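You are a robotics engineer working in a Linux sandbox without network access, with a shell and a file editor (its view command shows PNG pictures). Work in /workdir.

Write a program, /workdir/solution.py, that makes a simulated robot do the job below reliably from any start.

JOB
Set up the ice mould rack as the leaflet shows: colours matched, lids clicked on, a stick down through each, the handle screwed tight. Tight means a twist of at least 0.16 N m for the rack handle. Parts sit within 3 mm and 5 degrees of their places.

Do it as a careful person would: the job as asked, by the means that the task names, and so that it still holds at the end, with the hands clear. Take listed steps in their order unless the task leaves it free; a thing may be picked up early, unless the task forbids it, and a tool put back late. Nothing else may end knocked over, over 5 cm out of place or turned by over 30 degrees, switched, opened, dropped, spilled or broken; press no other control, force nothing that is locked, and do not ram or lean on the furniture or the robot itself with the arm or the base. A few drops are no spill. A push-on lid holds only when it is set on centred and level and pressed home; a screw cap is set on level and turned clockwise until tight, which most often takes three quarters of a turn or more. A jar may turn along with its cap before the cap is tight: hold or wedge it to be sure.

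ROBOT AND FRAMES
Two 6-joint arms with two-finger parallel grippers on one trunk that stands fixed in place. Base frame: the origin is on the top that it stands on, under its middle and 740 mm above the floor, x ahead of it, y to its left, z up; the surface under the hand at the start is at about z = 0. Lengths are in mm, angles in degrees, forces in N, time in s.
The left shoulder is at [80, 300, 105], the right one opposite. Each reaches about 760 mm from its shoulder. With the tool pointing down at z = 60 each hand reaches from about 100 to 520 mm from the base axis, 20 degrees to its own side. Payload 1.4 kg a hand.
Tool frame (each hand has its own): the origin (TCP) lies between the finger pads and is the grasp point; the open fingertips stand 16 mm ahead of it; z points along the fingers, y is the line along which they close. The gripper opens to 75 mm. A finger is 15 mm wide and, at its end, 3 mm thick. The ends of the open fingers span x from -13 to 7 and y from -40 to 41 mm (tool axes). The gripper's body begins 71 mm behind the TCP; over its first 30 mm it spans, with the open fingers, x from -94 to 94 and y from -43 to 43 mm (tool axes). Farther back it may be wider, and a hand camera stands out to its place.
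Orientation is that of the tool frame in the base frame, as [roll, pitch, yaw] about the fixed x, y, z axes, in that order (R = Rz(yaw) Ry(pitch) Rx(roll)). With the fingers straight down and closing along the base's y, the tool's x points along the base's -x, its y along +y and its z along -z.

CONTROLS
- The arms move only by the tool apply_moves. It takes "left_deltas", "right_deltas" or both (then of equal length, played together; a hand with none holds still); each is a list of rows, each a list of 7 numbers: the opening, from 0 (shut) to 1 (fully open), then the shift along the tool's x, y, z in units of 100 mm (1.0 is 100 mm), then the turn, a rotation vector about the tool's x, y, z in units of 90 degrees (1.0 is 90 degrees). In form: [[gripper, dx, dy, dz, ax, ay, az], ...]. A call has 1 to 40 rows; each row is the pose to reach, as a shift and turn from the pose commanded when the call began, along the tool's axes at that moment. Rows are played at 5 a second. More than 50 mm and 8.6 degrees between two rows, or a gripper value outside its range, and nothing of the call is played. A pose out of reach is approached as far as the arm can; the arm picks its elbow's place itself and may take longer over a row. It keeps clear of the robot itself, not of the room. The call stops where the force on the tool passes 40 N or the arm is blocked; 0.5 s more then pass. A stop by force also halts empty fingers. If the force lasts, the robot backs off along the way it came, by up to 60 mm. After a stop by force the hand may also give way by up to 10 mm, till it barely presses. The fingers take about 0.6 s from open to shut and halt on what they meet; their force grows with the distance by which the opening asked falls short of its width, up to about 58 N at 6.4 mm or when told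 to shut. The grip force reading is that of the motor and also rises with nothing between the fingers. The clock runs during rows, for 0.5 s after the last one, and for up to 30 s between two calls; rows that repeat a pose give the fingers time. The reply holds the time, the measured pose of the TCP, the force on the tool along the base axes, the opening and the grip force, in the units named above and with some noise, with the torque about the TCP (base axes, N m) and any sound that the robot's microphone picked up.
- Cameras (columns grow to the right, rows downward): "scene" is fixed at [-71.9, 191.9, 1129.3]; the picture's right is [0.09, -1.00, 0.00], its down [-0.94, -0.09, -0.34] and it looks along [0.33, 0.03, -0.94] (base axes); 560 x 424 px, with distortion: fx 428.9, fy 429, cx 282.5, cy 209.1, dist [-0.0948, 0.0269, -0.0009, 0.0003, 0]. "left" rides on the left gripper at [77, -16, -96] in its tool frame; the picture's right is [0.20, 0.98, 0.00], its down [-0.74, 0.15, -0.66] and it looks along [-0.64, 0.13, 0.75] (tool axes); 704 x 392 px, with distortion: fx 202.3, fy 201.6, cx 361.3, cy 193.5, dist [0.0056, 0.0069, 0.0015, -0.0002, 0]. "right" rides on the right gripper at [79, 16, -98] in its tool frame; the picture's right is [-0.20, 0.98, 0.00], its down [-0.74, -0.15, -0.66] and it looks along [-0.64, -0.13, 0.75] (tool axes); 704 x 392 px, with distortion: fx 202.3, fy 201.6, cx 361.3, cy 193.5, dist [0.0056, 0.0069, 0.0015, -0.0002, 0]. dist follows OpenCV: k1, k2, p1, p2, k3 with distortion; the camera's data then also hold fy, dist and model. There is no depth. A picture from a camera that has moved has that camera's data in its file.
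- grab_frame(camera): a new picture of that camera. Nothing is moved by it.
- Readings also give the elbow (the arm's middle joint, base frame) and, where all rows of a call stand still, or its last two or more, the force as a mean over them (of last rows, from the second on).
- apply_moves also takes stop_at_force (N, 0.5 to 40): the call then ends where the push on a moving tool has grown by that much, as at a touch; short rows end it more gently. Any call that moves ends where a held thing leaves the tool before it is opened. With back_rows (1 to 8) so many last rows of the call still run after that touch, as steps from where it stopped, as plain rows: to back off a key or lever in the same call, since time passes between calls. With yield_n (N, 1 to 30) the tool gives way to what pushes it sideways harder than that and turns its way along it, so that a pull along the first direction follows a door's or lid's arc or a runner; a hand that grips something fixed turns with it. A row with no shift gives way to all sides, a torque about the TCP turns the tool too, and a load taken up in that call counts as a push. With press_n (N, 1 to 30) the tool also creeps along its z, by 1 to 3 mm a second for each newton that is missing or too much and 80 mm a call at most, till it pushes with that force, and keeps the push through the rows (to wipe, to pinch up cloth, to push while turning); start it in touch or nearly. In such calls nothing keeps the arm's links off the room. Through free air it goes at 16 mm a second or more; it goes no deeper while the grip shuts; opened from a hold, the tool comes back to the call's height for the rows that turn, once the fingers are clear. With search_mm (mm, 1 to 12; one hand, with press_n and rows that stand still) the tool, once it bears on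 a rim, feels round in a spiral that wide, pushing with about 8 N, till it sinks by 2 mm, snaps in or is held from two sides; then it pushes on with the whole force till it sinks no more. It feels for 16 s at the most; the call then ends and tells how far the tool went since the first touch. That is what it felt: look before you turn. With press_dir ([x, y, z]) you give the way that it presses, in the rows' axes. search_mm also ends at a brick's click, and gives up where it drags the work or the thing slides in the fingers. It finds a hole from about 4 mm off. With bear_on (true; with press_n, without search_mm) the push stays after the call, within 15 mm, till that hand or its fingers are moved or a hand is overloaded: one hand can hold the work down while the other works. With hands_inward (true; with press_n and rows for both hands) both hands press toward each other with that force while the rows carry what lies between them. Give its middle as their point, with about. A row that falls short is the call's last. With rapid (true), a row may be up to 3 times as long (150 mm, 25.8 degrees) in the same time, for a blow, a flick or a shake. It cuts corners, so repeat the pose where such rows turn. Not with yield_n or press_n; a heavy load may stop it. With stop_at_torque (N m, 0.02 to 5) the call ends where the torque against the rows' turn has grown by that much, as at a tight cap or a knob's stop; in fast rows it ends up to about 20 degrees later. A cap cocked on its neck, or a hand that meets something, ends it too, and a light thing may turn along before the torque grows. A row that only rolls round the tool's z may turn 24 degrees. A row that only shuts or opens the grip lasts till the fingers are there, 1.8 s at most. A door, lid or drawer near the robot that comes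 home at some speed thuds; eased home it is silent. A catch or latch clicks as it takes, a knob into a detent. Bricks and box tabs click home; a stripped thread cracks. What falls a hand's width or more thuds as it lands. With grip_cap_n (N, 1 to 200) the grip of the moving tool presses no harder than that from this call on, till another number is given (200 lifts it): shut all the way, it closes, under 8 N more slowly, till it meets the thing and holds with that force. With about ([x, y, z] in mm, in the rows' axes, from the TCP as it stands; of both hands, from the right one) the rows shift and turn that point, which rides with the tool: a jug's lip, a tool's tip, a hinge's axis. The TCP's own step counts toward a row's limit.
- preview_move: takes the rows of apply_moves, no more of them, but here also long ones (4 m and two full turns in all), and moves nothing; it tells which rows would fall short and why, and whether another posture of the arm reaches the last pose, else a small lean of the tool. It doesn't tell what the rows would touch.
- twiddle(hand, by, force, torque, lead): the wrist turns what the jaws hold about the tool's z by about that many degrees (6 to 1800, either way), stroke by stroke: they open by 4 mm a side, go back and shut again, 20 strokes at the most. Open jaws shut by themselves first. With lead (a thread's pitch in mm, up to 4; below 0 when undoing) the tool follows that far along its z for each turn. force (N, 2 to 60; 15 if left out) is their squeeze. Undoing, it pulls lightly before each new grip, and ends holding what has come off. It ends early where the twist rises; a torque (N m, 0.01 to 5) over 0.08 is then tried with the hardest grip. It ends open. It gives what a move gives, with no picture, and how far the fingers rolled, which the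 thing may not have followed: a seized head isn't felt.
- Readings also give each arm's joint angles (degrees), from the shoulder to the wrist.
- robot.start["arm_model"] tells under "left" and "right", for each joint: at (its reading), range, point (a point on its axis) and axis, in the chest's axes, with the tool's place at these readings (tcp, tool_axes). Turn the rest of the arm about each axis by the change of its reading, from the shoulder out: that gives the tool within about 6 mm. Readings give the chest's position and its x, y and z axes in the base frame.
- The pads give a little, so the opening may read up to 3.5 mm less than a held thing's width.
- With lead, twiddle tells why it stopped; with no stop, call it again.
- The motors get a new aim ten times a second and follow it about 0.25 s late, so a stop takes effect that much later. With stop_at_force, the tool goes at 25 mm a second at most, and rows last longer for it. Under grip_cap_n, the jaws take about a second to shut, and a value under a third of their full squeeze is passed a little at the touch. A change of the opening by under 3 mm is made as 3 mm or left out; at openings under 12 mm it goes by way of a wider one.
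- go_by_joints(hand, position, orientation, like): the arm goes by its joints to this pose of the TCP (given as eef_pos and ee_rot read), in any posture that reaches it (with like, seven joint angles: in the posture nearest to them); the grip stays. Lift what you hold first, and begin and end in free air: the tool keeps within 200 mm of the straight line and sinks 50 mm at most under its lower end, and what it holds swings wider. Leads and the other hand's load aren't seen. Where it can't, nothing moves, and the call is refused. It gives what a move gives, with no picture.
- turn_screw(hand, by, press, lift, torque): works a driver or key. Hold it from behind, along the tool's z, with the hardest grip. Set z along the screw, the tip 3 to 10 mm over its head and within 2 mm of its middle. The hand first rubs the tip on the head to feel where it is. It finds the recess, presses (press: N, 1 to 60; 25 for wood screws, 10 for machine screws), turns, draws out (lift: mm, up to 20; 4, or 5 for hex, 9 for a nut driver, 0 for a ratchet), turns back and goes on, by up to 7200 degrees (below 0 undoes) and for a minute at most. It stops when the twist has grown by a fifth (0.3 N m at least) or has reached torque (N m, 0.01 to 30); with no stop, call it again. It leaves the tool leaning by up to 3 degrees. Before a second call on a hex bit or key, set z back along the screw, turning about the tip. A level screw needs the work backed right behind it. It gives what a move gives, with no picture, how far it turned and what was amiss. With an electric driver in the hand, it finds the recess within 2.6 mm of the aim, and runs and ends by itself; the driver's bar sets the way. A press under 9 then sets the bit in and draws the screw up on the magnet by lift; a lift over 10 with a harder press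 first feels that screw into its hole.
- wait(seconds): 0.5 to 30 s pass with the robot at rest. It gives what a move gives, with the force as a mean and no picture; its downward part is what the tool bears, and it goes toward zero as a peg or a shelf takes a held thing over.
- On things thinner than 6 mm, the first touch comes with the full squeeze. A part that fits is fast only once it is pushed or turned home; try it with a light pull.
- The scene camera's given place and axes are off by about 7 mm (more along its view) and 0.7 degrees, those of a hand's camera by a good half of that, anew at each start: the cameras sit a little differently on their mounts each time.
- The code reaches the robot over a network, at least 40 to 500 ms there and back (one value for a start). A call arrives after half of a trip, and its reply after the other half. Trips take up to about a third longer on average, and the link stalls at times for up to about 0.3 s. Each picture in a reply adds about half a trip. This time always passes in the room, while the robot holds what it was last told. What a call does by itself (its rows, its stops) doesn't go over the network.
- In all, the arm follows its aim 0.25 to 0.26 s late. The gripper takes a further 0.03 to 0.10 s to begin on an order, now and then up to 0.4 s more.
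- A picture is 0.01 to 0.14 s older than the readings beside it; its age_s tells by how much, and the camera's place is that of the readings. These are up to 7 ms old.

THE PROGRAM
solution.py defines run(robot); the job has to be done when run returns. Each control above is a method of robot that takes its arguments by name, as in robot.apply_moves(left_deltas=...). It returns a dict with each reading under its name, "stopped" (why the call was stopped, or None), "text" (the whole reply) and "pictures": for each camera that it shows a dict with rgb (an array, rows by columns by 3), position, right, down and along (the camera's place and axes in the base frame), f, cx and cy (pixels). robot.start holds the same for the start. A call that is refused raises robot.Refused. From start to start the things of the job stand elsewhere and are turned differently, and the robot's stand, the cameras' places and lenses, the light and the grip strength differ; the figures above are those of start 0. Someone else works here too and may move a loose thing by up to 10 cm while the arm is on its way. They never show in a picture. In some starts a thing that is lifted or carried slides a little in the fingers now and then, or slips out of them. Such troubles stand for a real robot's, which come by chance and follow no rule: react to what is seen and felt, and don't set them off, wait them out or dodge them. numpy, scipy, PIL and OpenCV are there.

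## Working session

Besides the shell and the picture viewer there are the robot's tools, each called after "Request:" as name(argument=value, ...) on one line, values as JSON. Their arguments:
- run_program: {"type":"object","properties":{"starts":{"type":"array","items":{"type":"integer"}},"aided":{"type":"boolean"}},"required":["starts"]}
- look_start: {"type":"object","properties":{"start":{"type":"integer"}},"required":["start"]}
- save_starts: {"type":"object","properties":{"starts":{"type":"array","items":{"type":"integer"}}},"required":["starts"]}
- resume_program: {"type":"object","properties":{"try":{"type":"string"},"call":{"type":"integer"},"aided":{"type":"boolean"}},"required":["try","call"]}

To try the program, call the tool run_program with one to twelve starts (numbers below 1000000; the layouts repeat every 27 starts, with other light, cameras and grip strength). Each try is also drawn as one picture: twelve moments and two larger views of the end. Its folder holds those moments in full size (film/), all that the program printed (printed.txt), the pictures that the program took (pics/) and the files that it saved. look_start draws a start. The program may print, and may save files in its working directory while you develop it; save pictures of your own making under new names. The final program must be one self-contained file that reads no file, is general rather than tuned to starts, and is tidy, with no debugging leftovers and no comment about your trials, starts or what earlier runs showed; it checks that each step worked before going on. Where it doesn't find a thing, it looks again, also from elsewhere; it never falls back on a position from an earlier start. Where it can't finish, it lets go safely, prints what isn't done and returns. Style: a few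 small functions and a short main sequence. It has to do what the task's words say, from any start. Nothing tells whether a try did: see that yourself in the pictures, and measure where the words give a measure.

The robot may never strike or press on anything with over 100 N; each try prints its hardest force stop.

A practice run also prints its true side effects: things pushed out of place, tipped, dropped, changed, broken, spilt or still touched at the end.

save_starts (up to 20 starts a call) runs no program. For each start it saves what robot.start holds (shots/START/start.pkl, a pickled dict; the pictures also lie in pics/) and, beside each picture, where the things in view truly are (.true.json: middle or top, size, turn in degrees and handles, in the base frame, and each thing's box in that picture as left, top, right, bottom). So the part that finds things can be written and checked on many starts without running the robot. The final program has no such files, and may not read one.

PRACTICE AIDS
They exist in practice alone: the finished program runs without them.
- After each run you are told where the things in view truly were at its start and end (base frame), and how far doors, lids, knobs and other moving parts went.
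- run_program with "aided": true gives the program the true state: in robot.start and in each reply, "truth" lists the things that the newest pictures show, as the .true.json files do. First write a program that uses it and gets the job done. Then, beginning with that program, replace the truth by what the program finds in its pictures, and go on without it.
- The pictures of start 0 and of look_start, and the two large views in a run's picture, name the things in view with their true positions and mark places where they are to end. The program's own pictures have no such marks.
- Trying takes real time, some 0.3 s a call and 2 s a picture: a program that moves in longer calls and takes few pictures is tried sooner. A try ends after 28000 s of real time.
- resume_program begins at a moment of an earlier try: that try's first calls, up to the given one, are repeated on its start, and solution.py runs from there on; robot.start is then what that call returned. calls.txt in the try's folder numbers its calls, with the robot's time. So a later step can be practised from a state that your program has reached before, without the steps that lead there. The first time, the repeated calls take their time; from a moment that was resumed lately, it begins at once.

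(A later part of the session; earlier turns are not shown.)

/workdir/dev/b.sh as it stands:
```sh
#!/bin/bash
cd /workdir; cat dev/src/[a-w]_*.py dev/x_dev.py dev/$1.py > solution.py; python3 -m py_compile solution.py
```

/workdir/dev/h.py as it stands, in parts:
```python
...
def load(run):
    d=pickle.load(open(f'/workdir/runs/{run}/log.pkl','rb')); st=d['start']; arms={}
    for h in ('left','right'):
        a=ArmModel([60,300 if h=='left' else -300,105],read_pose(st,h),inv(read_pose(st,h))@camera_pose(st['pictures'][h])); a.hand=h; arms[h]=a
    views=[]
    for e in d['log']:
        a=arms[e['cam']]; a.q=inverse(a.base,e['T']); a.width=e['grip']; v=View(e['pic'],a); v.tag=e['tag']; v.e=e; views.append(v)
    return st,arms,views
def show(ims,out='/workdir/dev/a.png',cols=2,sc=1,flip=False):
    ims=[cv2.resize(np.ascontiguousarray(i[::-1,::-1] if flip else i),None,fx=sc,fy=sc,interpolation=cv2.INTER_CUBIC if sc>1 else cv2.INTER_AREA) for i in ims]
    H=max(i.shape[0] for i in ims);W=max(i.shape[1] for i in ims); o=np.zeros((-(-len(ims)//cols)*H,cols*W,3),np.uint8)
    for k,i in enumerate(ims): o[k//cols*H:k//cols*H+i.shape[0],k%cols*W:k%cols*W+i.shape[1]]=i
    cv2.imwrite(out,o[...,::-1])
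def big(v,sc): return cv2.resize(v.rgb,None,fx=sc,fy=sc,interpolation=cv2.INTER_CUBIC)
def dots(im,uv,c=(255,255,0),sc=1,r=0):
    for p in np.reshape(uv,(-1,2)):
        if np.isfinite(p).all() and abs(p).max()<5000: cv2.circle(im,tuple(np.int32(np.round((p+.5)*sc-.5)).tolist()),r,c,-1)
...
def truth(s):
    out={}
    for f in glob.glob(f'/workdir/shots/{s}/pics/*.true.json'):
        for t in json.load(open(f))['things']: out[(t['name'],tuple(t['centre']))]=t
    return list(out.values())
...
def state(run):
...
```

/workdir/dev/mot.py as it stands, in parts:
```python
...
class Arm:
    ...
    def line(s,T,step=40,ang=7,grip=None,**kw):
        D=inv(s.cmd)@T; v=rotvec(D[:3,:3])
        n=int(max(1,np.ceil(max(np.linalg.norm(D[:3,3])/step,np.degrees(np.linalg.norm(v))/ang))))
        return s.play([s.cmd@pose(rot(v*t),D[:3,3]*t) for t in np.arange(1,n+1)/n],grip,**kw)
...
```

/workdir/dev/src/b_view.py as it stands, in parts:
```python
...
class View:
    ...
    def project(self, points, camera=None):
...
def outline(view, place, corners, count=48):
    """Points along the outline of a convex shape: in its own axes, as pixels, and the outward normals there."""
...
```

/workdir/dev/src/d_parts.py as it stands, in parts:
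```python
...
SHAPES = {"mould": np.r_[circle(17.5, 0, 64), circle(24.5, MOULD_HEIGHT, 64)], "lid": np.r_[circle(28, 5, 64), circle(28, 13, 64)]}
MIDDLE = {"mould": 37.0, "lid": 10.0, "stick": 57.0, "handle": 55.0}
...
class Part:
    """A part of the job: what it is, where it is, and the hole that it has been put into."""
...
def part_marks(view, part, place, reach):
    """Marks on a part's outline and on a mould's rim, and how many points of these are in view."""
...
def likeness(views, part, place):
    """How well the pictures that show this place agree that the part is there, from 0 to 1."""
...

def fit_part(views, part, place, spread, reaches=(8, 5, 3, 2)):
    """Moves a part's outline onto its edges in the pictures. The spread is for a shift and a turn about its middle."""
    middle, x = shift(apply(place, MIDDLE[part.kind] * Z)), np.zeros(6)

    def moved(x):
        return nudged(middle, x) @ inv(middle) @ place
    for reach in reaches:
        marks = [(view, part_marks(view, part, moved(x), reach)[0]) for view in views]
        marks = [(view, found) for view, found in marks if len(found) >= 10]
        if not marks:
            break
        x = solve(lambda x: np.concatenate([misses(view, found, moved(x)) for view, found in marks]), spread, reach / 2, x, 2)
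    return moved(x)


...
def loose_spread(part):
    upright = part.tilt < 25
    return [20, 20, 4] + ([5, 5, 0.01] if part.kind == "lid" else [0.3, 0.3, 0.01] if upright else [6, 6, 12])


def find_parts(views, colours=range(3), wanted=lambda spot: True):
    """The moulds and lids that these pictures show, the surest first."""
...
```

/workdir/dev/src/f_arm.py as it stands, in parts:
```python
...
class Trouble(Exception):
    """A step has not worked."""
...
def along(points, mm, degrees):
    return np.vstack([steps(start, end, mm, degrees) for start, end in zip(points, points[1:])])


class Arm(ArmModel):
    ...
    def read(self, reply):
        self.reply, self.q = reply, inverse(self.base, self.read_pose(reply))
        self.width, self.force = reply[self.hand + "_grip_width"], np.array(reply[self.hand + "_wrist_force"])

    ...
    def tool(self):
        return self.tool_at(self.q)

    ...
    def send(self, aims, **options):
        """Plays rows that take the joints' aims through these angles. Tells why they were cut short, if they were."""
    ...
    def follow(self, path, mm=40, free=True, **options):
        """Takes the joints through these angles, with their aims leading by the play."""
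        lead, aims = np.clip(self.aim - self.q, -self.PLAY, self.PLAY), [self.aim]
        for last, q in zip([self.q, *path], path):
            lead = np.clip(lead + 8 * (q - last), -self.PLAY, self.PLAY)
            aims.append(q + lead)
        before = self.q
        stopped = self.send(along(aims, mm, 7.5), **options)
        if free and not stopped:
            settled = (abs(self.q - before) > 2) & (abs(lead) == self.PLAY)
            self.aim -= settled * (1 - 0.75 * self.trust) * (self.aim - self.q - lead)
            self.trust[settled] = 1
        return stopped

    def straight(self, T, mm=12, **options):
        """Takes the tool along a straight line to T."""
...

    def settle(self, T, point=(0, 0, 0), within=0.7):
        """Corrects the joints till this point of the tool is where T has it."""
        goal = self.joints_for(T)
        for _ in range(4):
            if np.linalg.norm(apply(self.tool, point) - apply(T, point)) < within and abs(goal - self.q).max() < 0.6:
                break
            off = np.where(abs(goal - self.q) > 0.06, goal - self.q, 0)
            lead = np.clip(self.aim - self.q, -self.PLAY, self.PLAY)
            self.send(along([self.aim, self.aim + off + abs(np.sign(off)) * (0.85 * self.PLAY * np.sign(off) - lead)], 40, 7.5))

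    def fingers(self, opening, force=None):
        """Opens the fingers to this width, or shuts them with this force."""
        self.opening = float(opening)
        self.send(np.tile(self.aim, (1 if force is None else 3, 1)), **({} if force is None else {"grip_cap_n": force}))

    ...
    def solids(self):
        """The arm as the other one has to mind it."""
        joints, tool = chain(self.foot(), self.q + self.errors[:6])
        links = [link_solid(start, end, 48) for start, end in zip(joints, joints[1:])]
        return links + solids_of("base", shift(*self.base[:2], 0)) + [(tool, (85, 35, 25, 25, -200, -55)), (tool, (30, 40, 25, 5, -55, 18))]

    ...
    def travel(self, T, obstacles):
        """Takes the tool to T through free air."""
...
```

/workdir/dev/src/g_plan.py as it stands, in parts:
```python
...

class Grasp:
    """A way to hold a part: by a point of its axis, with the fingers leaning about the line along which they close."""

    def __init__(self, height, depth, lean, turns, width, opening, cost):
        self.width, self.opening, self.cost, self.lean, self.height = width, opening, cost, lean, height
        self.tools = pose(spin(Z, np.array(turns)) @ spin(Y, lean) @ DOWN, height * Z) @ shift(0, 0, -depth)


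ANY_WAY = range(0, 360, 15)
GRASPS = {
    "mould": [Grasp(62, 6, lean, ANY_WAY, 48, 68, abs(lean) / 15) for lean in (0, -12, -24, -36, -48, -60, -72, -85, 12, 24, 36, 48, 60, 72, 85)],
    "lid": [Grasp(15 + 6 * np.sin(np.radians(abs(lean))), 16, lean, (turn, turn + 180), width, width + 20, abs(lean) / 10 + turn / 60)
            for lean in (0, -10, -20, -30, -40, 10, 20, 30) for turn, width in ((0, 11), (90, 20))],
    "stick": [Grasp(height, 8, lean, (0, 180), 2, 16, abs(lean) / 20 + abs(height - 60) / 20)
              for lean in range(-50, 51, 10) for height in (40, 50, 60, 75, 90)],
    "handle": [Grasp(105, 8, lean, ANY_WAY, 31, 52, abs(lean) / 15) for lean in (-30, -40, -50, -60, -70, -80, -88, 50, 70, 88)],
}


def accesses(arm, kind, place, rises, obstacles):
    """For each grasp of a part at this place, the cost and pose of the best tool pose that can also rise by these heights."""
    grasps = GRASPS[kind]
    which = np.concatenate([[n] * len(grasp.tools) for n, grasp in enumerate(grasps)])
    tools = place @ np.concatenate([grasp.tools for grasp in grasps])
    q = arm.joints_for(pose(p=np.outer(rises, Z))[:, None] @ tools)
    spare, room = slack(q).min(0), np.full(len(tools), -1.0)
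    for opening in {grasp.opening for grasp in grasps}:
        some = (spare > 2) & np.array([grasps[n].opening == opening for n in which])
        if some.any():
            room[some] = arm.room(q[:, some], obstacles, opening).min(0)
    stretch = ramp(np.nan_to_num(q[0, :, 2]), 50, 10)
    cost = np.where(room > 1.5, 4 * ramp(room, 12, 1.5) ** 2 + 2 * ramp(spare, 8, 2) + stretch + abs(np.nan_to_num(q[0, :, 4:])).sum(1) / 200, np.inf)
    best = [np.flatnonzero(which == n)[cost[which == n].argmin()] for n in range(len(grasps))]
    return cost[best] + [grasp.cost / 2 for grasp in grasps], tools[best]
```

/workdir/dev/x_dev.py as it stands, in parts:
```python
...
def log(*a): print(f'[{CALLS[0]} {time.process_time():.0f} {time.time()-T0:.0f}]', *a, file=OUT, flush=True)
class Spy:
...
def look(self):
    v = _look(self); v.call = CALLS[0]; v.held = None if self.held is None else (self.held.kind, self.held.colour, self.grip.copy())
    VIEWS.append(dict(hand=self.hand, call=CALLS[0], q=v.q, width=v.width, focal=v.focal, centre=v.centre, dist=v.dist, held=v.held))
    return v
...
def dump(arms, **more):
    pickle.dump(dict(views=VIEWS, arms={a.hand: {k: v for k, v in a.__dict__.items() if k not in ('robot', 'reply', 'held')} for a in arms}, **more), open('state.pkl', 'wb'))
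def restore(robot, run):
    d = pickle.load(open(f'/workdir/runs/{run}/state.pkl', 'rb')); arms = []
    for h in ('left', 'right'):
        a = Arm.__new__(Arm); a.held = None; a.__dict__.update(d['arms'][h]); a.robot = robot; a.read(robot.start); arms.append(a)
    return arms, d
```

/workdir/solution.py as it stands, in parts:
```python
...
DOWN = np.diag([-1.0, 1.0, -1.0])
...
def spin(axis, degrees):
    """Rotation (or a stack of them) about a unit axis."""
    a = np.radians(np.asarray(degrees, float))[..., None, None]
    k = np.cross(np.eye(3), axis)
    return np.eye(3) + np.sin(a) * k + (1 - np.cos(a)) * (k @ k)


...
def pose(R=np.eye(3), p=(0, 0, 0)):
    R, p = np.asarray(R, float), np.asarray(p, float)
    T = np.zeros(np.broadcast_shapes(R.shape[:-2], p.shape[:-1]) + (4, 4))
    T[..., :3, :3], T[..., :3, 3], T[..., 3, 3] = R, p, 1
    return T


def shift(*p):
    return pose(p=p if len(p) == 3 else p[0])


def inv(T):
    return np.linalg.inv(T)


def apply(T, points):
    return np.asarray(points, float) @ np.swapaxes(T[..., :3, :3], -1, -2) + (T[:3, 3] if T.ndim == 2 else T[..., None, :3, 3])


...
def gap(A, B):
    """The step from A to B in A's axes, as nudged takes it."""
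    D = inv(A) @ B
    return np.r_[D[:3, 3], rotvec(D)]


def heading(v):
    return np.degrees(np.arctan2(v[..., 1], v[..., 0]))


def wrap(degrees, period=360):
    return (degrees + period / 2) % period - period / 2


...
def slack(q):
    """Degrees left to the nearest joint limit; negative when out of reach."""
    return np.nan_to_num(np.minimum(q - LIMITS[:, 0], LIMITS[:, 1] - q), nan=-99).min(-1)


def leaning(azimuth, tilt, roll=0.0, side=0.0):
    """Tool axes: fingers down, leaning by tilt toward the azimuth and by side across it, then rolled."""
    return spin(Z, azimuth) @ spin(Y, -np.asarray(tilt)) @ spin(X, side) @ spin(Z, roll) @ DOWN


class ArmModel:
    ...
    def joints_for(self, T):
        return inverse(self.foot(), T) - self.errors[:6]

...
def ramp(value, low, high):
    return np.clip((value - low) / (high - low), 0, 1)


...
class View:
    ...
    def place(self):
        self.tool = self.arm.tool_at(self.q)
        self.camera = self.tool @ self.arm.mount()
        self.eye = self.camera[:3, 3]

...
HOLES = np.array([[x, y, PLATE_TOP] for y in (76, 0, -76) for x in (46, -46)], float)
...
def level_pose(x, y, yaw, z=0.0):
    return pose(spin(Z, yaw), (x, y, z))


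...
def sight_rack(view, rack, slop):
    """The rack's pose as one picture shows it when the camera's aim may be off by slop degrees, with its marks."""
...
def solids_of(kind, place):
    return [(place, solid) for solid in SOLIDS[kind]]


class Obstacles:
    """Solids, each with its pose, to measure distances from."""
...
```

```bash
cd /workdir/dev; tail -2 ../runs/012_start0/out.txt; python3 - <<'EOF'
import pickle,numpy as np
np.set_printoptions(precision=2,suppress=True,linewidth=200,formatter={'float':lambda x:'%5.2f'%x})
rec=pickle.load(open('../runs/012_start0/state.pkl','rb'))['rec']
for k,it,aim,q,g in rec[:30]: print(k,it,aim-g,q-g)
for m in range(3):
  for it in range(5): print(m,it,np.sqrt(np.mean([(q-g)**2 for k,i,aim,q,g in rec if i==it and k%3==m],0)))
EOF
```

```text
[55 1 83] 10
[60 1 90] 11
0 0 [-0.22 -0.55  0.44 -0.28  0.28  0.25] [-0.10 -0.27  0.16 -0.28  0.19 -0.01]
0 1 [-0.10  0.29 -0.24  0.17 -0.17 -0.01] [-0.04 -0.15  0.04 -0.14 -0.15 -0.16]
0 2 [-0.04  0.29  0.04  0.17  0.17  0.15] [-0.08 -0.15  0.09 -0.11  0.20 -0.17]
0 3 [-0.08  0.29  0.09 -0.11 -0.17  0.15] [-0.05  0.13  0.10 -0.14 -0.31  0.24]
0 4 [-0.05 -0.29  0.10  0.17  0.17 -0.15] [ 0.15  0.03  0.07  0.05 -0.14  0.06]
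1 0 [ 0.18  0.53 -0.40 -0.35 -0.28 -0.24] [-0.07  0.19 -0.01 -0.28 -0.21  0.02]
1 1 [ 0.00  0.00  0.00  0.00  0.00  0.00] [-0.07  0.24 -0.10 -0.02 -0.11 -0.19]
1 2 [ 0.00  0.00  0.00  0.00  0.00  0.00] [-0.07  0.24 -0.10 -0.02 -0.11 -0.19]
1 3 [ 0.00  0.00  0.00  0.00  0.00  0.00] [-0.07  0.24 -0.10 -0.02 -0.11 -0.19]
1 4 [ 0.00  0.00  0.00  0.00  0.00  0.00] [-0.07  0.24 -0.10 -0.02 -0.11 -0.19]
2 0 [-0.24 -0.52  0.39 -0.28  0.30  0.11] [-0.18 -0.17 -0.03  0.11  0.10 -0.56]
2 1 [ 0.00  0.00  0.00  0.00  0.00  0.00] [-0.20  0.03 -0.12  0.21 -0.00 -0.27]
2 2 [ 0.00  0.00  0.00  0.00  0.00  0.00] [-0.07  0.03 -0.10  0.19 -0.01 -0.25]
2 3 [ 0.00  0.00  0.00  0.00  0.00  0.00] [-0.03  0.08 -0.19  0.32 -0.04 -0.00]
2 4 [ 0.00  0.00  0.00  0.00  0.00  0.00] [-0.11  0.06 -0.16  0.22 -0.09  0.01]
3 0 [ 0.20 -0.46  0.30  0.32 -0.28 -0.27] [-0.00  0.09 -0.41  0.16 -0.11 -0.09]
3 1 [-0.00  0.09  0.24 -0.17 -0.11 -0.09] [-0.23  0.20 -0.47  0.18 -0.01 -0.00]
3 2 [ 0.12 -0.29  0.24 -0.17 -0.01 -0.00] [-0.17  0.16 -0.42  0.17 -0.00 -0.05]
3 3 [ 0.12 -0.29  0.24 -0.17 -0.00 -0.05] [-0.07  0.15 -0.41  0.17 -0.00 -0.05]
3 4 [-0.07 -0.29  0.24 -0.17 -0.00 -0.05] [-0.20  0.16 -0.39  0.15  0.01 -0.07]
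4 0 [ 0.21  0.57 -0.45  0.28 -0.28 -0.23] [ 0.04  0.35 -0.18  0.13 -0.24  0.09]
4 1 [ 0.00  0.00  0.00  0.00  0.00  0.00] [-0.03  0.34 -0.15  0.01 -0.14  0.11]
4 2 [ 0.00  0.00  0.00  0.00  0.00  0.00] [-0.03  0.34 -0.15  0.01 -0.14  0.11]
4 3 [ 0.00  0.00  0.00  0.00  0.00  0.00] [-0.03  0.34 -0.15  0.01 -0.14  0.11]
4 4 [ 0.00  0.00  0.00  0.00  0.00  0.00] [-0.03  0.34 -0.17  0.03 -0.14  0.11]
5 0 [-0.15 -0.52  0.30 -0.28 -0.28 -0.16] [ 0.22 -0.14 -0.42  0.26 -0.41  0.35]
5 1 [ 0.00  0.00  0.00  0.00  0.00  0.00] [ 0.35 -0.05 -0.10  0.08 -0.18  0.08]
5 2 [ 0.00  0.00  0.00  0.00  0.00  0.00] [ 0.10 -0.02 -0.10  0.10  0.03  0.03]
5 3 [ 0.00  0.00  0.00  0.00  0.00  0.00] [-0.03 -0.03 -0.07  0.07  0.04  0.01]
5 4 [ 0.00  0.00  0.00  0.00  0.00  0.00] [-0.05 -0.03 -0.08  0.07  0.05 -0.02]
0 0 [ 0.09  0.21  0.25  0.17  0.17  0.14]
0 1 [ 0.12  0.22  0.25  0.16  0.09  0.09]
0 2 [ 0.12  0.15  0.22  0.15  0.11  0.10]
0 3 [ 0.05  0.12  0.22  0.13  0.16  0.14]
0 4 [ 0.17  0.10  0.21  0.11  0.08  0.06]
1 0 [ 0.08  0.29  0.16  0.19  0.17  0.17]
1 1 [ 0.08  0.23  0.13  0.06  0.10  0.12]
1 2 [ 0.10  0.22  0.14  0.11  0.10  0.13]
1 3 [ 0.10  0.22  0.14  0.11  0.10  0.13]
1 4 [ 0.10  0.22  0.15  0.11  0.10  0.13]
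2 0 [ 0.15  0.14  0.51  0.28  0.26  0.33]
2 1 [ 0.22  0.03  0.19  0.16  0.10  0.17]
2 2 [ 0.09  0.03  0.17  0.17  0.03  0.17]
2 3 [ 0.11  0.05  0.18  0.20  0.07  0.14]
2 4 [ 0.08  0.04  0.13  0.15  0.08  0.10]
```

```bash
cd /workdir/dev
python3 - <<'EOF'
s=open('src/f_arm.py').read()
old=s[s.index('    def settle('):s.index('    def fingers(')]
new='''    def settle(self, T, point=(0, 0, 0), within=1.0):
        """Corrects the joints till this point of the tool is where T has it."""
        goal = self.joints_for(T)
        for attempt in range(6):
            if np.linalg.norm(apply(self.tool, point) - apply(T, point)) < within * (1 + attempt / 8) and abs(goal - self.q).max() < 0.6:
                break
            beyond = np.where(abs(goal - self.q) > 0.1, goal + 0.8 * self.PLAY * np.sign(goal - self.q), self.q)
            self.send(along([self.aim, beyond, beyond, goal], 40, 7.5))
            self.aim += 0.5 * (self.q - goal)

'''
s=s.replace(old,new).replace('(1 - 0.75 * self.trust)','(1 - 0.8 * self.trust)')
open('src/f_arm.py','w').write(s)

s=open('src/g_plan.py').read()
s=s[:s.index('class Grasp')]+'''class Grasp:
    """A way to hold a part: the tool's pose in the part's axes, which may be turned about the part's upright."""

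    def __init__(self, tool, turns, width, opening, cost=0.0):
        self.turns, self.width, self.opening, self.cost = turns, width, opening, cost
        self.tools = pose(spin(Z, np.array(turns))) @ tool


def pinch(height, depth, lean, turn=0):
    """A tool pose that has this point of a part's upright so deep between the fingers, which lean about their closing line."""
    return pose(spin(Z, turn) @ spin(Y, lean) @ DOWN, height * Z) @ shift(0, 0, -depth)


ANY_WAY, EITHER_WAY = np.arange(0, 360, 11.25), (0, 180)
GRASPS = {
    "mould": [Grasp(pinch(62, 6, lean), ANY_WAY, 48, 66, abs(lean) / 15) for lean in range(-60, 61, 12)]
    + [Grasp(pinch(50, 10, side * lean), ANY_WAY, 45, 66, lean / 15) for lean in (72, 85, 100, 115) for side in (-1, 1)],
    "lid": [Grasp(pinch(15 + abs(lean) / 10, 16, lean, turn), EITHER_WAY, width, width + 20, abs(lean) / 10 + turn / 60)
            for lean in range(-40, 31, 10) for turn, width in ((0, 11), (90, 20))],
    "stick": [Grasp(pinch(height, 8, lean), EITHER_WAY, 2, 16, abs(lean) / 20 + abs(height - 60) / 20)
              for lean in range(-50, 51, 10) for height in (40, 50, 60, 75, 90)],
    "handle": [Grasp(pinch(105, 8, lean), ANY_WAY, 31, 52, abs(lean) / 15) for lean in (-30, -40, -50, -60, -70, -80, -88, -105, 50, 70, 88, 105)],
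}


def accesses(arm, grasps, place, rise, obstacles):
    """For each grasp of a part at this place: the cost of its best tool pose that can also rise so far, and that pose."""
    which = np.concatenate([[n] * len(grasp.tools) for n, grasp in enumerate(grasps)])
    tools = place @ np.concatenate([grasp.tools for grasp in grasps])
    q = arm.joints_for(pose(p=np.outer((0, 0.5, 1), rise * Z))[:, None] @ tools)
    spare, room = slack(q).min(0), np.full(len(tools), -1.0)
    for opening in {grasp.opening for grasp in grasps}:
        some = (spare > 2) & np.array([grasps[n].opening == opening for n in which])
        if some.any():
            room[some] = arm.room(q[:, some], obstacles, opening).min(0)
    q = np.nan_to_num(q[0])
    cost = 4 * ramp(room, 12, 1.5) ** 2 + 2 * ramp(spare, 8, 2) + ramp(q[:, 2], 50, 10) + abs(q[:, 4:]).sum(1) / 200
    cost[room < 1.5] = np.inf
    best = [np.flatnonzero(which == n)[cost[which == n].argmin()] for n in range(len(grasps))]
    return cost[best] + [grasp.cost / 2 for grasp in grasps], tools[best]


def viewpoint(arm, point, R, obstacles, distance=85):
    """A free tool pose, turned about like R, that has a point well in the camera's view ahead of the fingers."""
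    azimuth = heading(point - arm.base)
    roll = wrap(heading(R[:, 1]) - azimuth - 90)
    turns = np.array([spin(spin(Z, azimuth) @ Y, -lean) @ R for lean in (0, 10, 20)]
                     + [leaning(azimuth, tilt, part * np.clip(roll, -105, 105)) for part in (1, 0.5, 0) for tilt in (0, 10, 20, 30, 40, 50)])
    tools = np.concatenate([pose(turns, point - turns @ (0.15 * ahead, 0, ahead)) for ahead in (distance, 0.75 * distance, 1.5 * distance)])
    q = arm.joints_for(tools)
    good = np.flatnonzero(slack(q) > 3)
    if len(good):
        cost = 8 * ramp(arm.room(q[good], obstacles, arm.opening), 16, 0) + 3 * ramp(tools[good, 2, 3], 100, 60) + good / 20
        if cost.min() < 8:
            return tools[good[cost.argmin()]]
    raise Trouble("there is no place to look from")
'''
open('src/g_plan.py','w').write(s)

s=open('src/d_parts.py').read()
s=s.replace('''def fit_part(views, part, place, spread, reaches=(8, 5, 3, 2)):
    """Moves a part's outline onto its edges in the pictures. The spread is for a shift and a turn about its middle."""
    middle, x = shift(apply(place, MIDDLE[part.kind] * Z)), np.zeros(6)
''','''def fit_part(views, part, place, spread, reaches=(8, 5, 3, 2), pivot=None):
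    """Moves a part's outline onto its edges in the pictures. The spread is for a shift and a turn in the pivot's axes."""
    middle, x = shift(apply(place, MIDDLE[part.kind] * Z)) if pivot is None else pivot, np.zeros(6)
''')
open('src/d_parts.py','w').write(s)
EOF
cat > e8.py <<'EOF'
def up(mm): return shift(0,0,mm)
def run(robot):
    robot=Spy(robot); arms,d=restore(robot,'010_start0'); L,R=arms; rack=d['rack']; a=L
    parts=[Part(*p) for p in pickle.load(open('/workdir/dev/parts0.pkl','rb'))]
    fix=solids_of('mast',shift(0,0,0))+solids_of('leaflet',pose(spin(Y,15),(512,250,0)))+solids_of('holder',level_pose(395,-15,90))+solids_of('rack',rack)
    parts+=[Part('stick',None,level_pose(395,75-36*k,90,8)) for k in range(6)]
    def ob(*without): return Obstacles(fix+R.solids()+[s for p in parts if p not in without and p is not a.held for s in solids_of(p.kind,p.place)])
    def near(x,y): return min(parts,key=lambda p:np.hypot(*(p.middle[:2]-(x,y))))
    def st(tag): log(tag,'tcp',a.tool[:3,3],'F',a.force,'w',a.width,'gf',a.reply['left_gripper_force'])
    try:
        for p,hole in ((near(165,375),5),(near(323,515),0),(near(558,547),4)):
            G=GRASPS['mould']; goal=rack@shift(*HOLES[hole,:2],5)
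            c1,T1=accesses(a,G,p.place,25,ob(p)); c2,T2=accesses(a,G,goal,55,ob(p)); n=(c1+c2).argmin(); g=G[n]; log(p,n,c1,c2)
            if not np.isfinite((c1+c2)[n]): continue
            a.opening=g.opening; a.travel(viewpoint(a,p.middle,T1[n][:3,:3],ob()),ob()); v1=a.look(); old=p.middle
            p.place=fit_part([v1],p,p.place,loose_spread(p)*np.array([1,1,.5,1,1,1])); log('look',p.middle-old,p.middle,p.tilt,likeness([v1],p,p.place))
            T=accesses(a,[g],p.place,25,ob(p))[1][0]; Gp=inv(p.place)@T
            a.travel(up(25)@T,ob()); v2=a.look(); old=p.middle
            p.place=fit_part([v1,v2],p,p.place,loose_spread(p)*np.array([1,1,.5,1,1,1]),(4,3,2)); log('look2',p.middle-old,likeness([v2],p,p.place))
            T=p.place@Gp; a.straight(T); st('down'); log(gap(T,a.tool)); a.fingers(0,10); st('shut')
            a.held=p; a.grip=inv(Gp); a.straight(up(25)@a.tool); st('up'); v=a.look()
            P=fit_part([v],p,v.tool@a.grip,[4,1,4,1.5,8,1.5],pivot=v.tool); log('in hand',gap(v.tool@a.grip,P),likeness([v],p,P)); a.grip=inv(v.tool)@P
            T=accesses(a,[Grasp(inv(a.grip),ANY_WAY,48,62)],goal,55,ob())[1][0]; goal=T@a.grip
            a.travel(up(55)@T,ob()); st('over'); v=a.look()
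            P=fit_part([v],p,v.tool@a.grip,[4,1,4,1.5,8,1.5],pivot=v.tool); log('in hand',gap(v.tool@a.grip,P),likeness([v],p,P)); a.grip=inv(v.tool)@P
            s=sight_rack(v,rack,2); log('rack',None if s is None else gap(rack,s[1]))
            T=goal@inv(a.grip); a.settle(up(55)@T); a.straight(up(6)@T); st('in'); log(gap(T,a.tool))
            for k in range(3): a.straight(up(2-4*k)@T); st('lower'); log((a.tool@a.grip)[:3,3]-goal[:3,3])
            a.straight(up(0.5)@a.tool); a.fingers(62); a.held=None; p.place=goal; a.straight(up(40)@a.tool); v=a.look()
            a.travel(viewpoint(a,p.middle+25*Z,a.tool[:3,:3],ob()),ob()); v2=a.look()
            p.place=fit_part([v,v2],p,goal,[4,4,4,3,3,.01]); log('placed',gap(goal,p.place),likeness([v2],p,p.place))
    except Exception: log(traceback.format_exc())
    dump(arms,rack=rack,parts=[(p.kind,p.colour,p.place) for p in parts])
EOF
cat > t18.py <<'EOF'
exec(open('h.py').read())
for run in ('010_start0','010_start6','010_start15'):
    d,arms,V=state(run); t0=time.process_time(); P=find_parts(V); print(run,len(V),round(time.process_time()-t0,1)); tr=truth(int(run.split('start')[1]))
    for p in sorted(P,key=lambda p:(p.kind,p.colour)):
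        c=apply(p.place,[0,0,35 if p.kind=='mould' else 12.5]); t=min(tr,key=lambda t:np.linalg.norm(t['centre']-c)); e=c-t['centre']
        print('  ',p,round(p.score,2),c.round(),round(p.tilt),e.round(1) if abs(e).max()<20 else '')
    if run.endswith('t0'): pickle.dump([(p.kind,p.colour,p.place) for p in P if p.middle[0]<500 or p.kind=='mould'],open('parts0.pkl','wb'))
EOF
python3 t18.py; ./b.sh e8
```

```text
010_start0 35 13.1
   purple lid 0.88 [324. -16.  17.] 4 [ 0.9 -1.1 -4. ]
   purple lid 0.85 [223. -42.  16.] 3 [-0.6 -1.2 -4.5]
   purple lid 0.65 [315. 722.   7.] 25 
   purple lid 0.56 [540. 177.  30.] 17 
   orange lid 0.93 [200.  83.  16.] 11 [ 0.4 -1.5 -1.5]
   orange lid 0.9 [324.  60.  16.] 2 
   green lid 0.94 [459. 183.   7.] 4 
   green lid 0.63 [554.  86.  24.] 16 
   purple mould 0.83 [324. 518.  42.] 1 [ 1.1  2.9 -0.9]
   orange mould 0.94 [318. 443.  42.] 0 [ 0.5  2.  -1.1]
   orange mould 0.9 [ 55. 480.  36.] 1 [-1.9  2.2  0.9]
   green mould 0.97 [164. 377.  23.] 85 [-0.7  1.6  1.9]
   green mould 0.87 [563. 551.  33.] 0 [ 5.2  4.1 -1.7]
010_start6 36 13.1
   purple lid 0.98 [ 322. -316.   16.] 4 [-1.2 -0.7 -5.1]
   purple lid 0.94 [ 189. -442.   13.] 8 [-2.8 -0.9 -4.4]
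   orange lid 0.9 [ 236. -225.   17.] 2 [-0.7 -0.2 -4.5]
   orange lid 0.89 [ 300. -415.   16.] 5 [-1.6 -1.7 -5.3]
   green lid 0.98 [114. -99.  14.] 3 
   green lid 0.67 [ 527. -360.    8.] 1 
   purple mould 0.97 [147. 136.  26.] 83 [0.7 0.2 4.8]
   purple mould 0.82 [322. 216.  43.] 0 [-0.6  0.8 -0.3]
   purple mould 0.53 [ 630. -417.   22.] 86 
   orange mould 0.88 [ 48. 112.  37.] 1 [0.2 1.6 2.5]
   orange mould 0.72 [401. 295.  43.] 0 [-1.6  0.1 -0.2]
   green mould 0.78 [411. 142.  42.] 1 [-0.   0.5 -1.2]
   green mould 0.74 [443.  13.  35.] 0 [0.2 0.2 0.4]
010_start15 36 12.5
   purple lid 0.98 [117.  47.  12.] 1 [-0.8  0.9 -1.2]
   purple lid 0.91 [322. -15.  19.] 12 [-0.6 -0.2 -1.8]
   purple lid 0.52 [519. 144.  27.] 16 
   orange lid 0.99 [221.  64.  19.] 1 [-1.4  0.8 -1.8]
   orange lid 0.96 [242. -37.  16.] 1 
   green lid 0.99 [ 143. -167.    9.] 3 
   green lid 0.7 [ 495. -111.    9.] 13 
   purple mould 0.91 [325. 518.  43.] 0 [2.2 2.7 0.3]
   purple mould 0.86 [195. 692.  38.] 0 [2.4 5.7 2.7]
   purple mould 0.51 [352. 697.  23.] 89 
   orange mould 0.88 [ -4. 599.  28.] 86 [-0.6  5.1  6.8]
   orange mould 0.87 [399. 544.  42.] 0 [ 3.2  2.  -1.2]
   green mould 0.93 [ 55. 631.  25.] 85 [-0.7  6.4  4.2]
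   green mould 0.79 [234. 524.  40.] 0 [ 2.8  7.8 -2.9]
```

```bash
cd /workdir/dev; python3 - <<'EOF'
exec(open('h.py').read())
P=pickle.load(open('parts0.pkl','rb')); P=[p for p in P if p[2][1,3]<700]+[('mould',0,shift(403,586,8)),('lid',2,shift(490,-30,0))]
pickle.dump(P,open('parts0.pkl','wb'))
EOF
```

```text
(no output)
```

Request:
resume_program(try="010_start0", call=120)

```text
start 0: the program ran to its end; ended at 273 s after 44 calls; force stops 0; side effects: none; picture: runs/013_start0/film.png
truly, at the start (base frame, mm): ice mould rack middle [298.0, 258.0, 31.0], turned -89.0 degrees; purple ice mould middle [323.0, 515.0, 43.0], turned -90.0 degrees; lolly stick middle [395.0, 75.0, 65.0], turned -90.0 degrees; purple ice mould middle [403.0, 586.0, 43.0], turned -55.0 degrees; lolly stick middle [395.0, 39.0, 65.0], turned -90.0 degrees; orange ice mould middle [57.0, 478.0, 35.0], turned 56.0 degrees; lolly stick middle [395.0, 3.0, 65.0], turned -90.0 degrees; orange ice mould middle [317.0, 441.0, 43.0], turned 131.0 degrees; lolly stick middle [395.0, -33.0, 65.0], turned -90.0 degrees; green ice mould middle [165.0, 375.0, 21.0], turned -76.0 degrees; lolly stick middle [395.0, -69.0, 65.0], turned -90.0 degrees; green ice mould middle [558.0, 547.0, 35.0], turned 142.0 degrees; lolly stick middle [395.0, -105.0, 65.0], turned -90.0 degrees; purple mould lid middle [224.0, -41.0, 21.0], turned 102.0 degrees; purple mould lid middle [323.0, -15.0, 21.0], turned -90.0 degrees; orange mould lid middle [200.0, 84.0, 18.0], turned -6.0 degrees
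truly, at the end (base frame, mm): ice mould rack middle [298.0, 258.0, 31.0], turned -89.0 degrees; purple ice mould middle [342.0, 335.0, 41.0], turned -55.0 degrees; lolly stick middle [395.0, 75.0, 65.0], turned -90.0 degrees; purple ice mould middle [403.0, 586.0, 43.0], turned -55.0 degrees; lolly stick middle [395.0, 39.0, 65.0], turned -90.0 degrees; orange ice mould middle [57.0, 478.0, 35.0], turned 56.0 degrees; lolly stick middle [395.0, 3.0, 65.0], turned -90.0 degrees; orange ice mould middle [317.0, 441.0, 43.0], turned 131.0 degrees; lolly stick middle [395.0, -33.0, 65.0], turned -90.0 degrees; green ice mould middle [165.0, 375.0, 21.0], turned -76.0 degrees; lolly stick middle [395.0, -69.0, 65.0], turned -90.0 degrees; green ice mould middle [346.0, 183.0, 41.0], turned 98.0 degrees; lolly stick middle [395.0, -105.0, 65.0], turned -90.0 degrees; purple mould lid middle [224.0, -41.0, 21.0], turned 102.0 degrees; purple mould lid middle [323.0, -15.0, 21.0], turned -90.0 degrees; orange mould lid middle [200.0, 84.0, 18.0], turned -6.0 degrees
```

```bash
cd /workdir/dev; cut -c1-330 ../runs/013_start0/out.txt
```

```text
[0 0 4] green mould 0 [inf inf inf inf inf inf inf inf inf inf inf inf inf inf inf inf inf inf inf] [2.27 2.02 1.74 1.3  0.87 0.34 1.32 1.95 2.45 3.31  inf  inf  inf  inf  inf  inf  inf  inf  inf]
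[0 0 4] purple mould 5 [2.52 1.77 1.26 0.81 0.41 0.01 0.83 1.26 1.74 2.15 2.65  inf  inf  inf  inf  inf  inf  inf  inf] [2.69 2.38 1.66 1.31 0.87 0.33 1.35 2.   2.45  inf  inf  inf  inf  inf  inf  inf  inf  inf  inf]
[2 0 8] look [ 1.81 -0.83 -2.35] [325.88 517.07  41.75] 0.7819272049467809 0.7851600836461647
[4 1 10] look2 [-1.81 -0.33  2.4 ] 0.7577070613502793
[5 1 11] down tcp [324.   516.17  75.56] F [ 1.4 -0.2  0.4] w 65.9 gf 0.0
[5 1 11] [ 0.77 -0.5  -0.41 -0.04 -0.23 -0.01]
[6 1 15] shut tcp [324.1  516.58  74.54] F [-1.  -1.6  0.7] w 46.4 gf 8.3
[7 1 18] up tcp [325.17 517.4   99.14] F [-0.9 -1.  -1.8] w 46.4 gf 8.8
[8 1 19] in hand [ 6.71  6.93 -2.09  3.75 -3.36 -0.  ] 0.8952508455901855
[9 1 26] over tcp [338.2  333.57 131.87] F [-0.4  1.2  0.7] w 46.4 gf 8.4
[10 1 27] in hand [-7.58 -6.64  6.03 -3.24  3.97 -0.2 ] 0.9551396304644793
[10 1 27] rack None
[13 1 35] in tcp [342.38 336.17  74.53] F [ 0.  -0.6  1.1] w 46.4 gf 8.6
[13 1 35] [-0.69 -0.35 -4.56  0.11 -0.01 -0.22]
[14 1 37] lower tcp [342.51 335.75  71.04] F [0.3 0.9 4. ] w 46.4 gf 8.4
[14 1 37] [0.75 0.41 1.07]
[15 1 38] lower tcp [342.71 336.17  70.94] F [1.3 1.7 5.6] w 46.4 gf 8.6
[15 1 38] [1.02 0.7  0.97]
[16 1 41] lower tcp [343.52 336.27  70.27] F [1.5 0.8 6.2] w 46.4 gf 7.9
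[16 1 41] [2.12 0.94 0.3 ]
[22 1 49] placed [-0.33  1.7  -1.32  0.78  1.82  0.  ] 0.47426275228034415
[22 1 49] green mould 2 [3.87 1.62 1.21  inf  inf  inf  inf  inf 6.68  inf  inf  inf  inf  inf  inf  inf  inf  inf  inf] [2.9  2.46 1.65 1.32 0.88 0.51 1.39 2.04 2.49 3.84  inf  inf  inf  inf  inf  inf  inf  inf  inf]
[24 2 53] look [-0.69 -0.97  3.05] [562.46 550.08  38.3 ] 0.5467953364841668 0.8875121125288641
[26 2 56] look2 [ 0.28 -2.2   0.4 ] 0.8947059621272218
[27 2 57] down tcp [559.28 546.05  65.75] F [-5.5 -3.4 -0.8] w 66.2 gf 0.0
[27 2 57] [ 2.3  -0.32  1.86 -0.08  0.19 -0.31]
[28 2 61] shut tcp [559.89 545.33  66.16] F [-4.2 -1.7 -0.6] w 46.4 gf 7.3
[29 2 63] up tcp [560.73 546.05  91.98] F [-4.2 -1.6 -1.4] w 46.4 gf 7.3
[30 2 65] in hand [ 0.68  0.27  3.56  0.99 -1.74  0.03] 0.8938661315011922
[31 2 74] over tcp [344.86 183.48 121.66] F [1.8 0.5 0.7] w 46.4 gf 7.1
[32 2 75] in hand [-0.03  0.26 -0.28  0.21  0.35  0.03] 0.9367314990118475
[32 2 75] rack [ 0.22 -2.42  1.23 -0.13  0.12 -0.11]
[35 2 84] in tcp [343.94 183.62  74.06] F [ 1.2 -0.2  1.1] w 46.4 gf 6.8
[35 2 84] [-3.81 -0.2  -3.92 -0.08 -0.04 -0.19]
[36 2 86] lower tcp [344.76 183.21  71.07] F [-0.2 -0.1  1.1] w 46.4 gf 6.7
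[36 2 86] [ 1.78 -0.96  2.4 ]
[37 2 88] lower tcp [346.95 182.62  70.27] F [ 0.9 -0.6  3.2] w 46.4 gf 6.8
[37 2 88] [ 4.73 -1.77  1.64]
[38 2 90] lower tcp [348.9  181.64  70.15] F [-0.9 -0.6  7.8] w 46.4 gf 7.0
[38 2 90] [ 7.37 -3.14  1.57]
[44 3 100] placed [ 5.35  2.54  1.23 -0.08  0.25 -0.  ] 0.4722828550300698
```

```bash
cd /workdir/dev; cat > t14.py <<'EOF'
exec(open('h.py').read())
d,arms,V=state('013_start0')
print([v.call for v in V])
show([V[i].rgb[20:340,130:590] for i in (0,1,2,3,4,5,8,9,11)],cols=3,sc=1,flip=True)
EOF
python3 t14.py
```

```text
[2, 4, 8, 10, 20, 22, 24, 26, 30, 32, 42, 44]
```

View /workdir/dev/a.png

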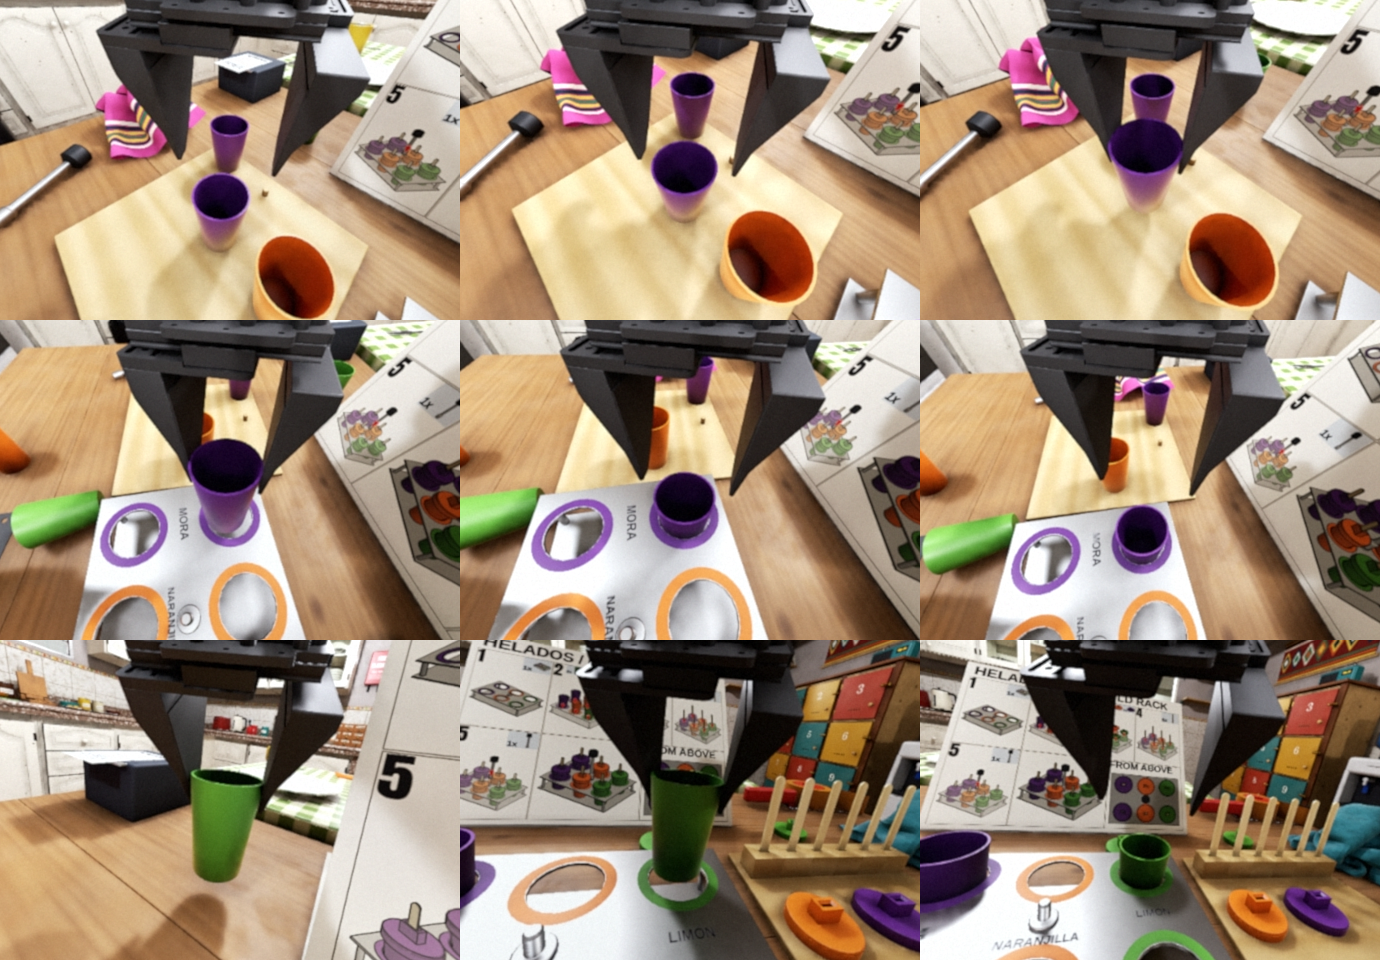

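```bash
cd /workdir/dev; cat > t14.py <<'EOF'
exec(open('h.py').read())
d,arms,V=state('013_start0')
ims=[]
def crop(v,p,P,fitP,sc=4,half=60):
    im=big(v,sc); dots(im,outline(v,P,SHAPES[p.kind],80)[1],(0,255,255),sc,0); dots(im,outline(v,fitP,SHAPES[p.kind],120)[1],(255,255,255),sc,0)
    dots(im,part_marks(v,p,fitP,3)[0][:,3:5],(255,0,0),sc,1); c=np.int32(v.project(apply(P,[0,0,MIDDLE[p.kind]])))
    x0,y0=np.maximum(c-half,0)*sc; return im[y0:y0+2*half*sc,x0:x0+2*half*sc]
for i in (2,3,8):
    v=V[i]; k,c,g=V[2 if i<5 else 8].e['held']; p=Part(k,c,v.tool@g); P=fit_part([v],p,p.place,[4,1,4,1.5,8,1.5],pivot=v.tool); ims.append(crop(v,p,p.place,P))
for i,c,xy in ((4,0,(342,335)),(5,0,(342,335)),(11,2,(346,183))):
    v=V[i]; p=Part('mould',c,shift(*xy,6)); ims.append(crop(v,p,p.place,p.place))
show(ims,cols=3,flip=True)
EOF
python3 t14.py
```

```text
(no output)
```

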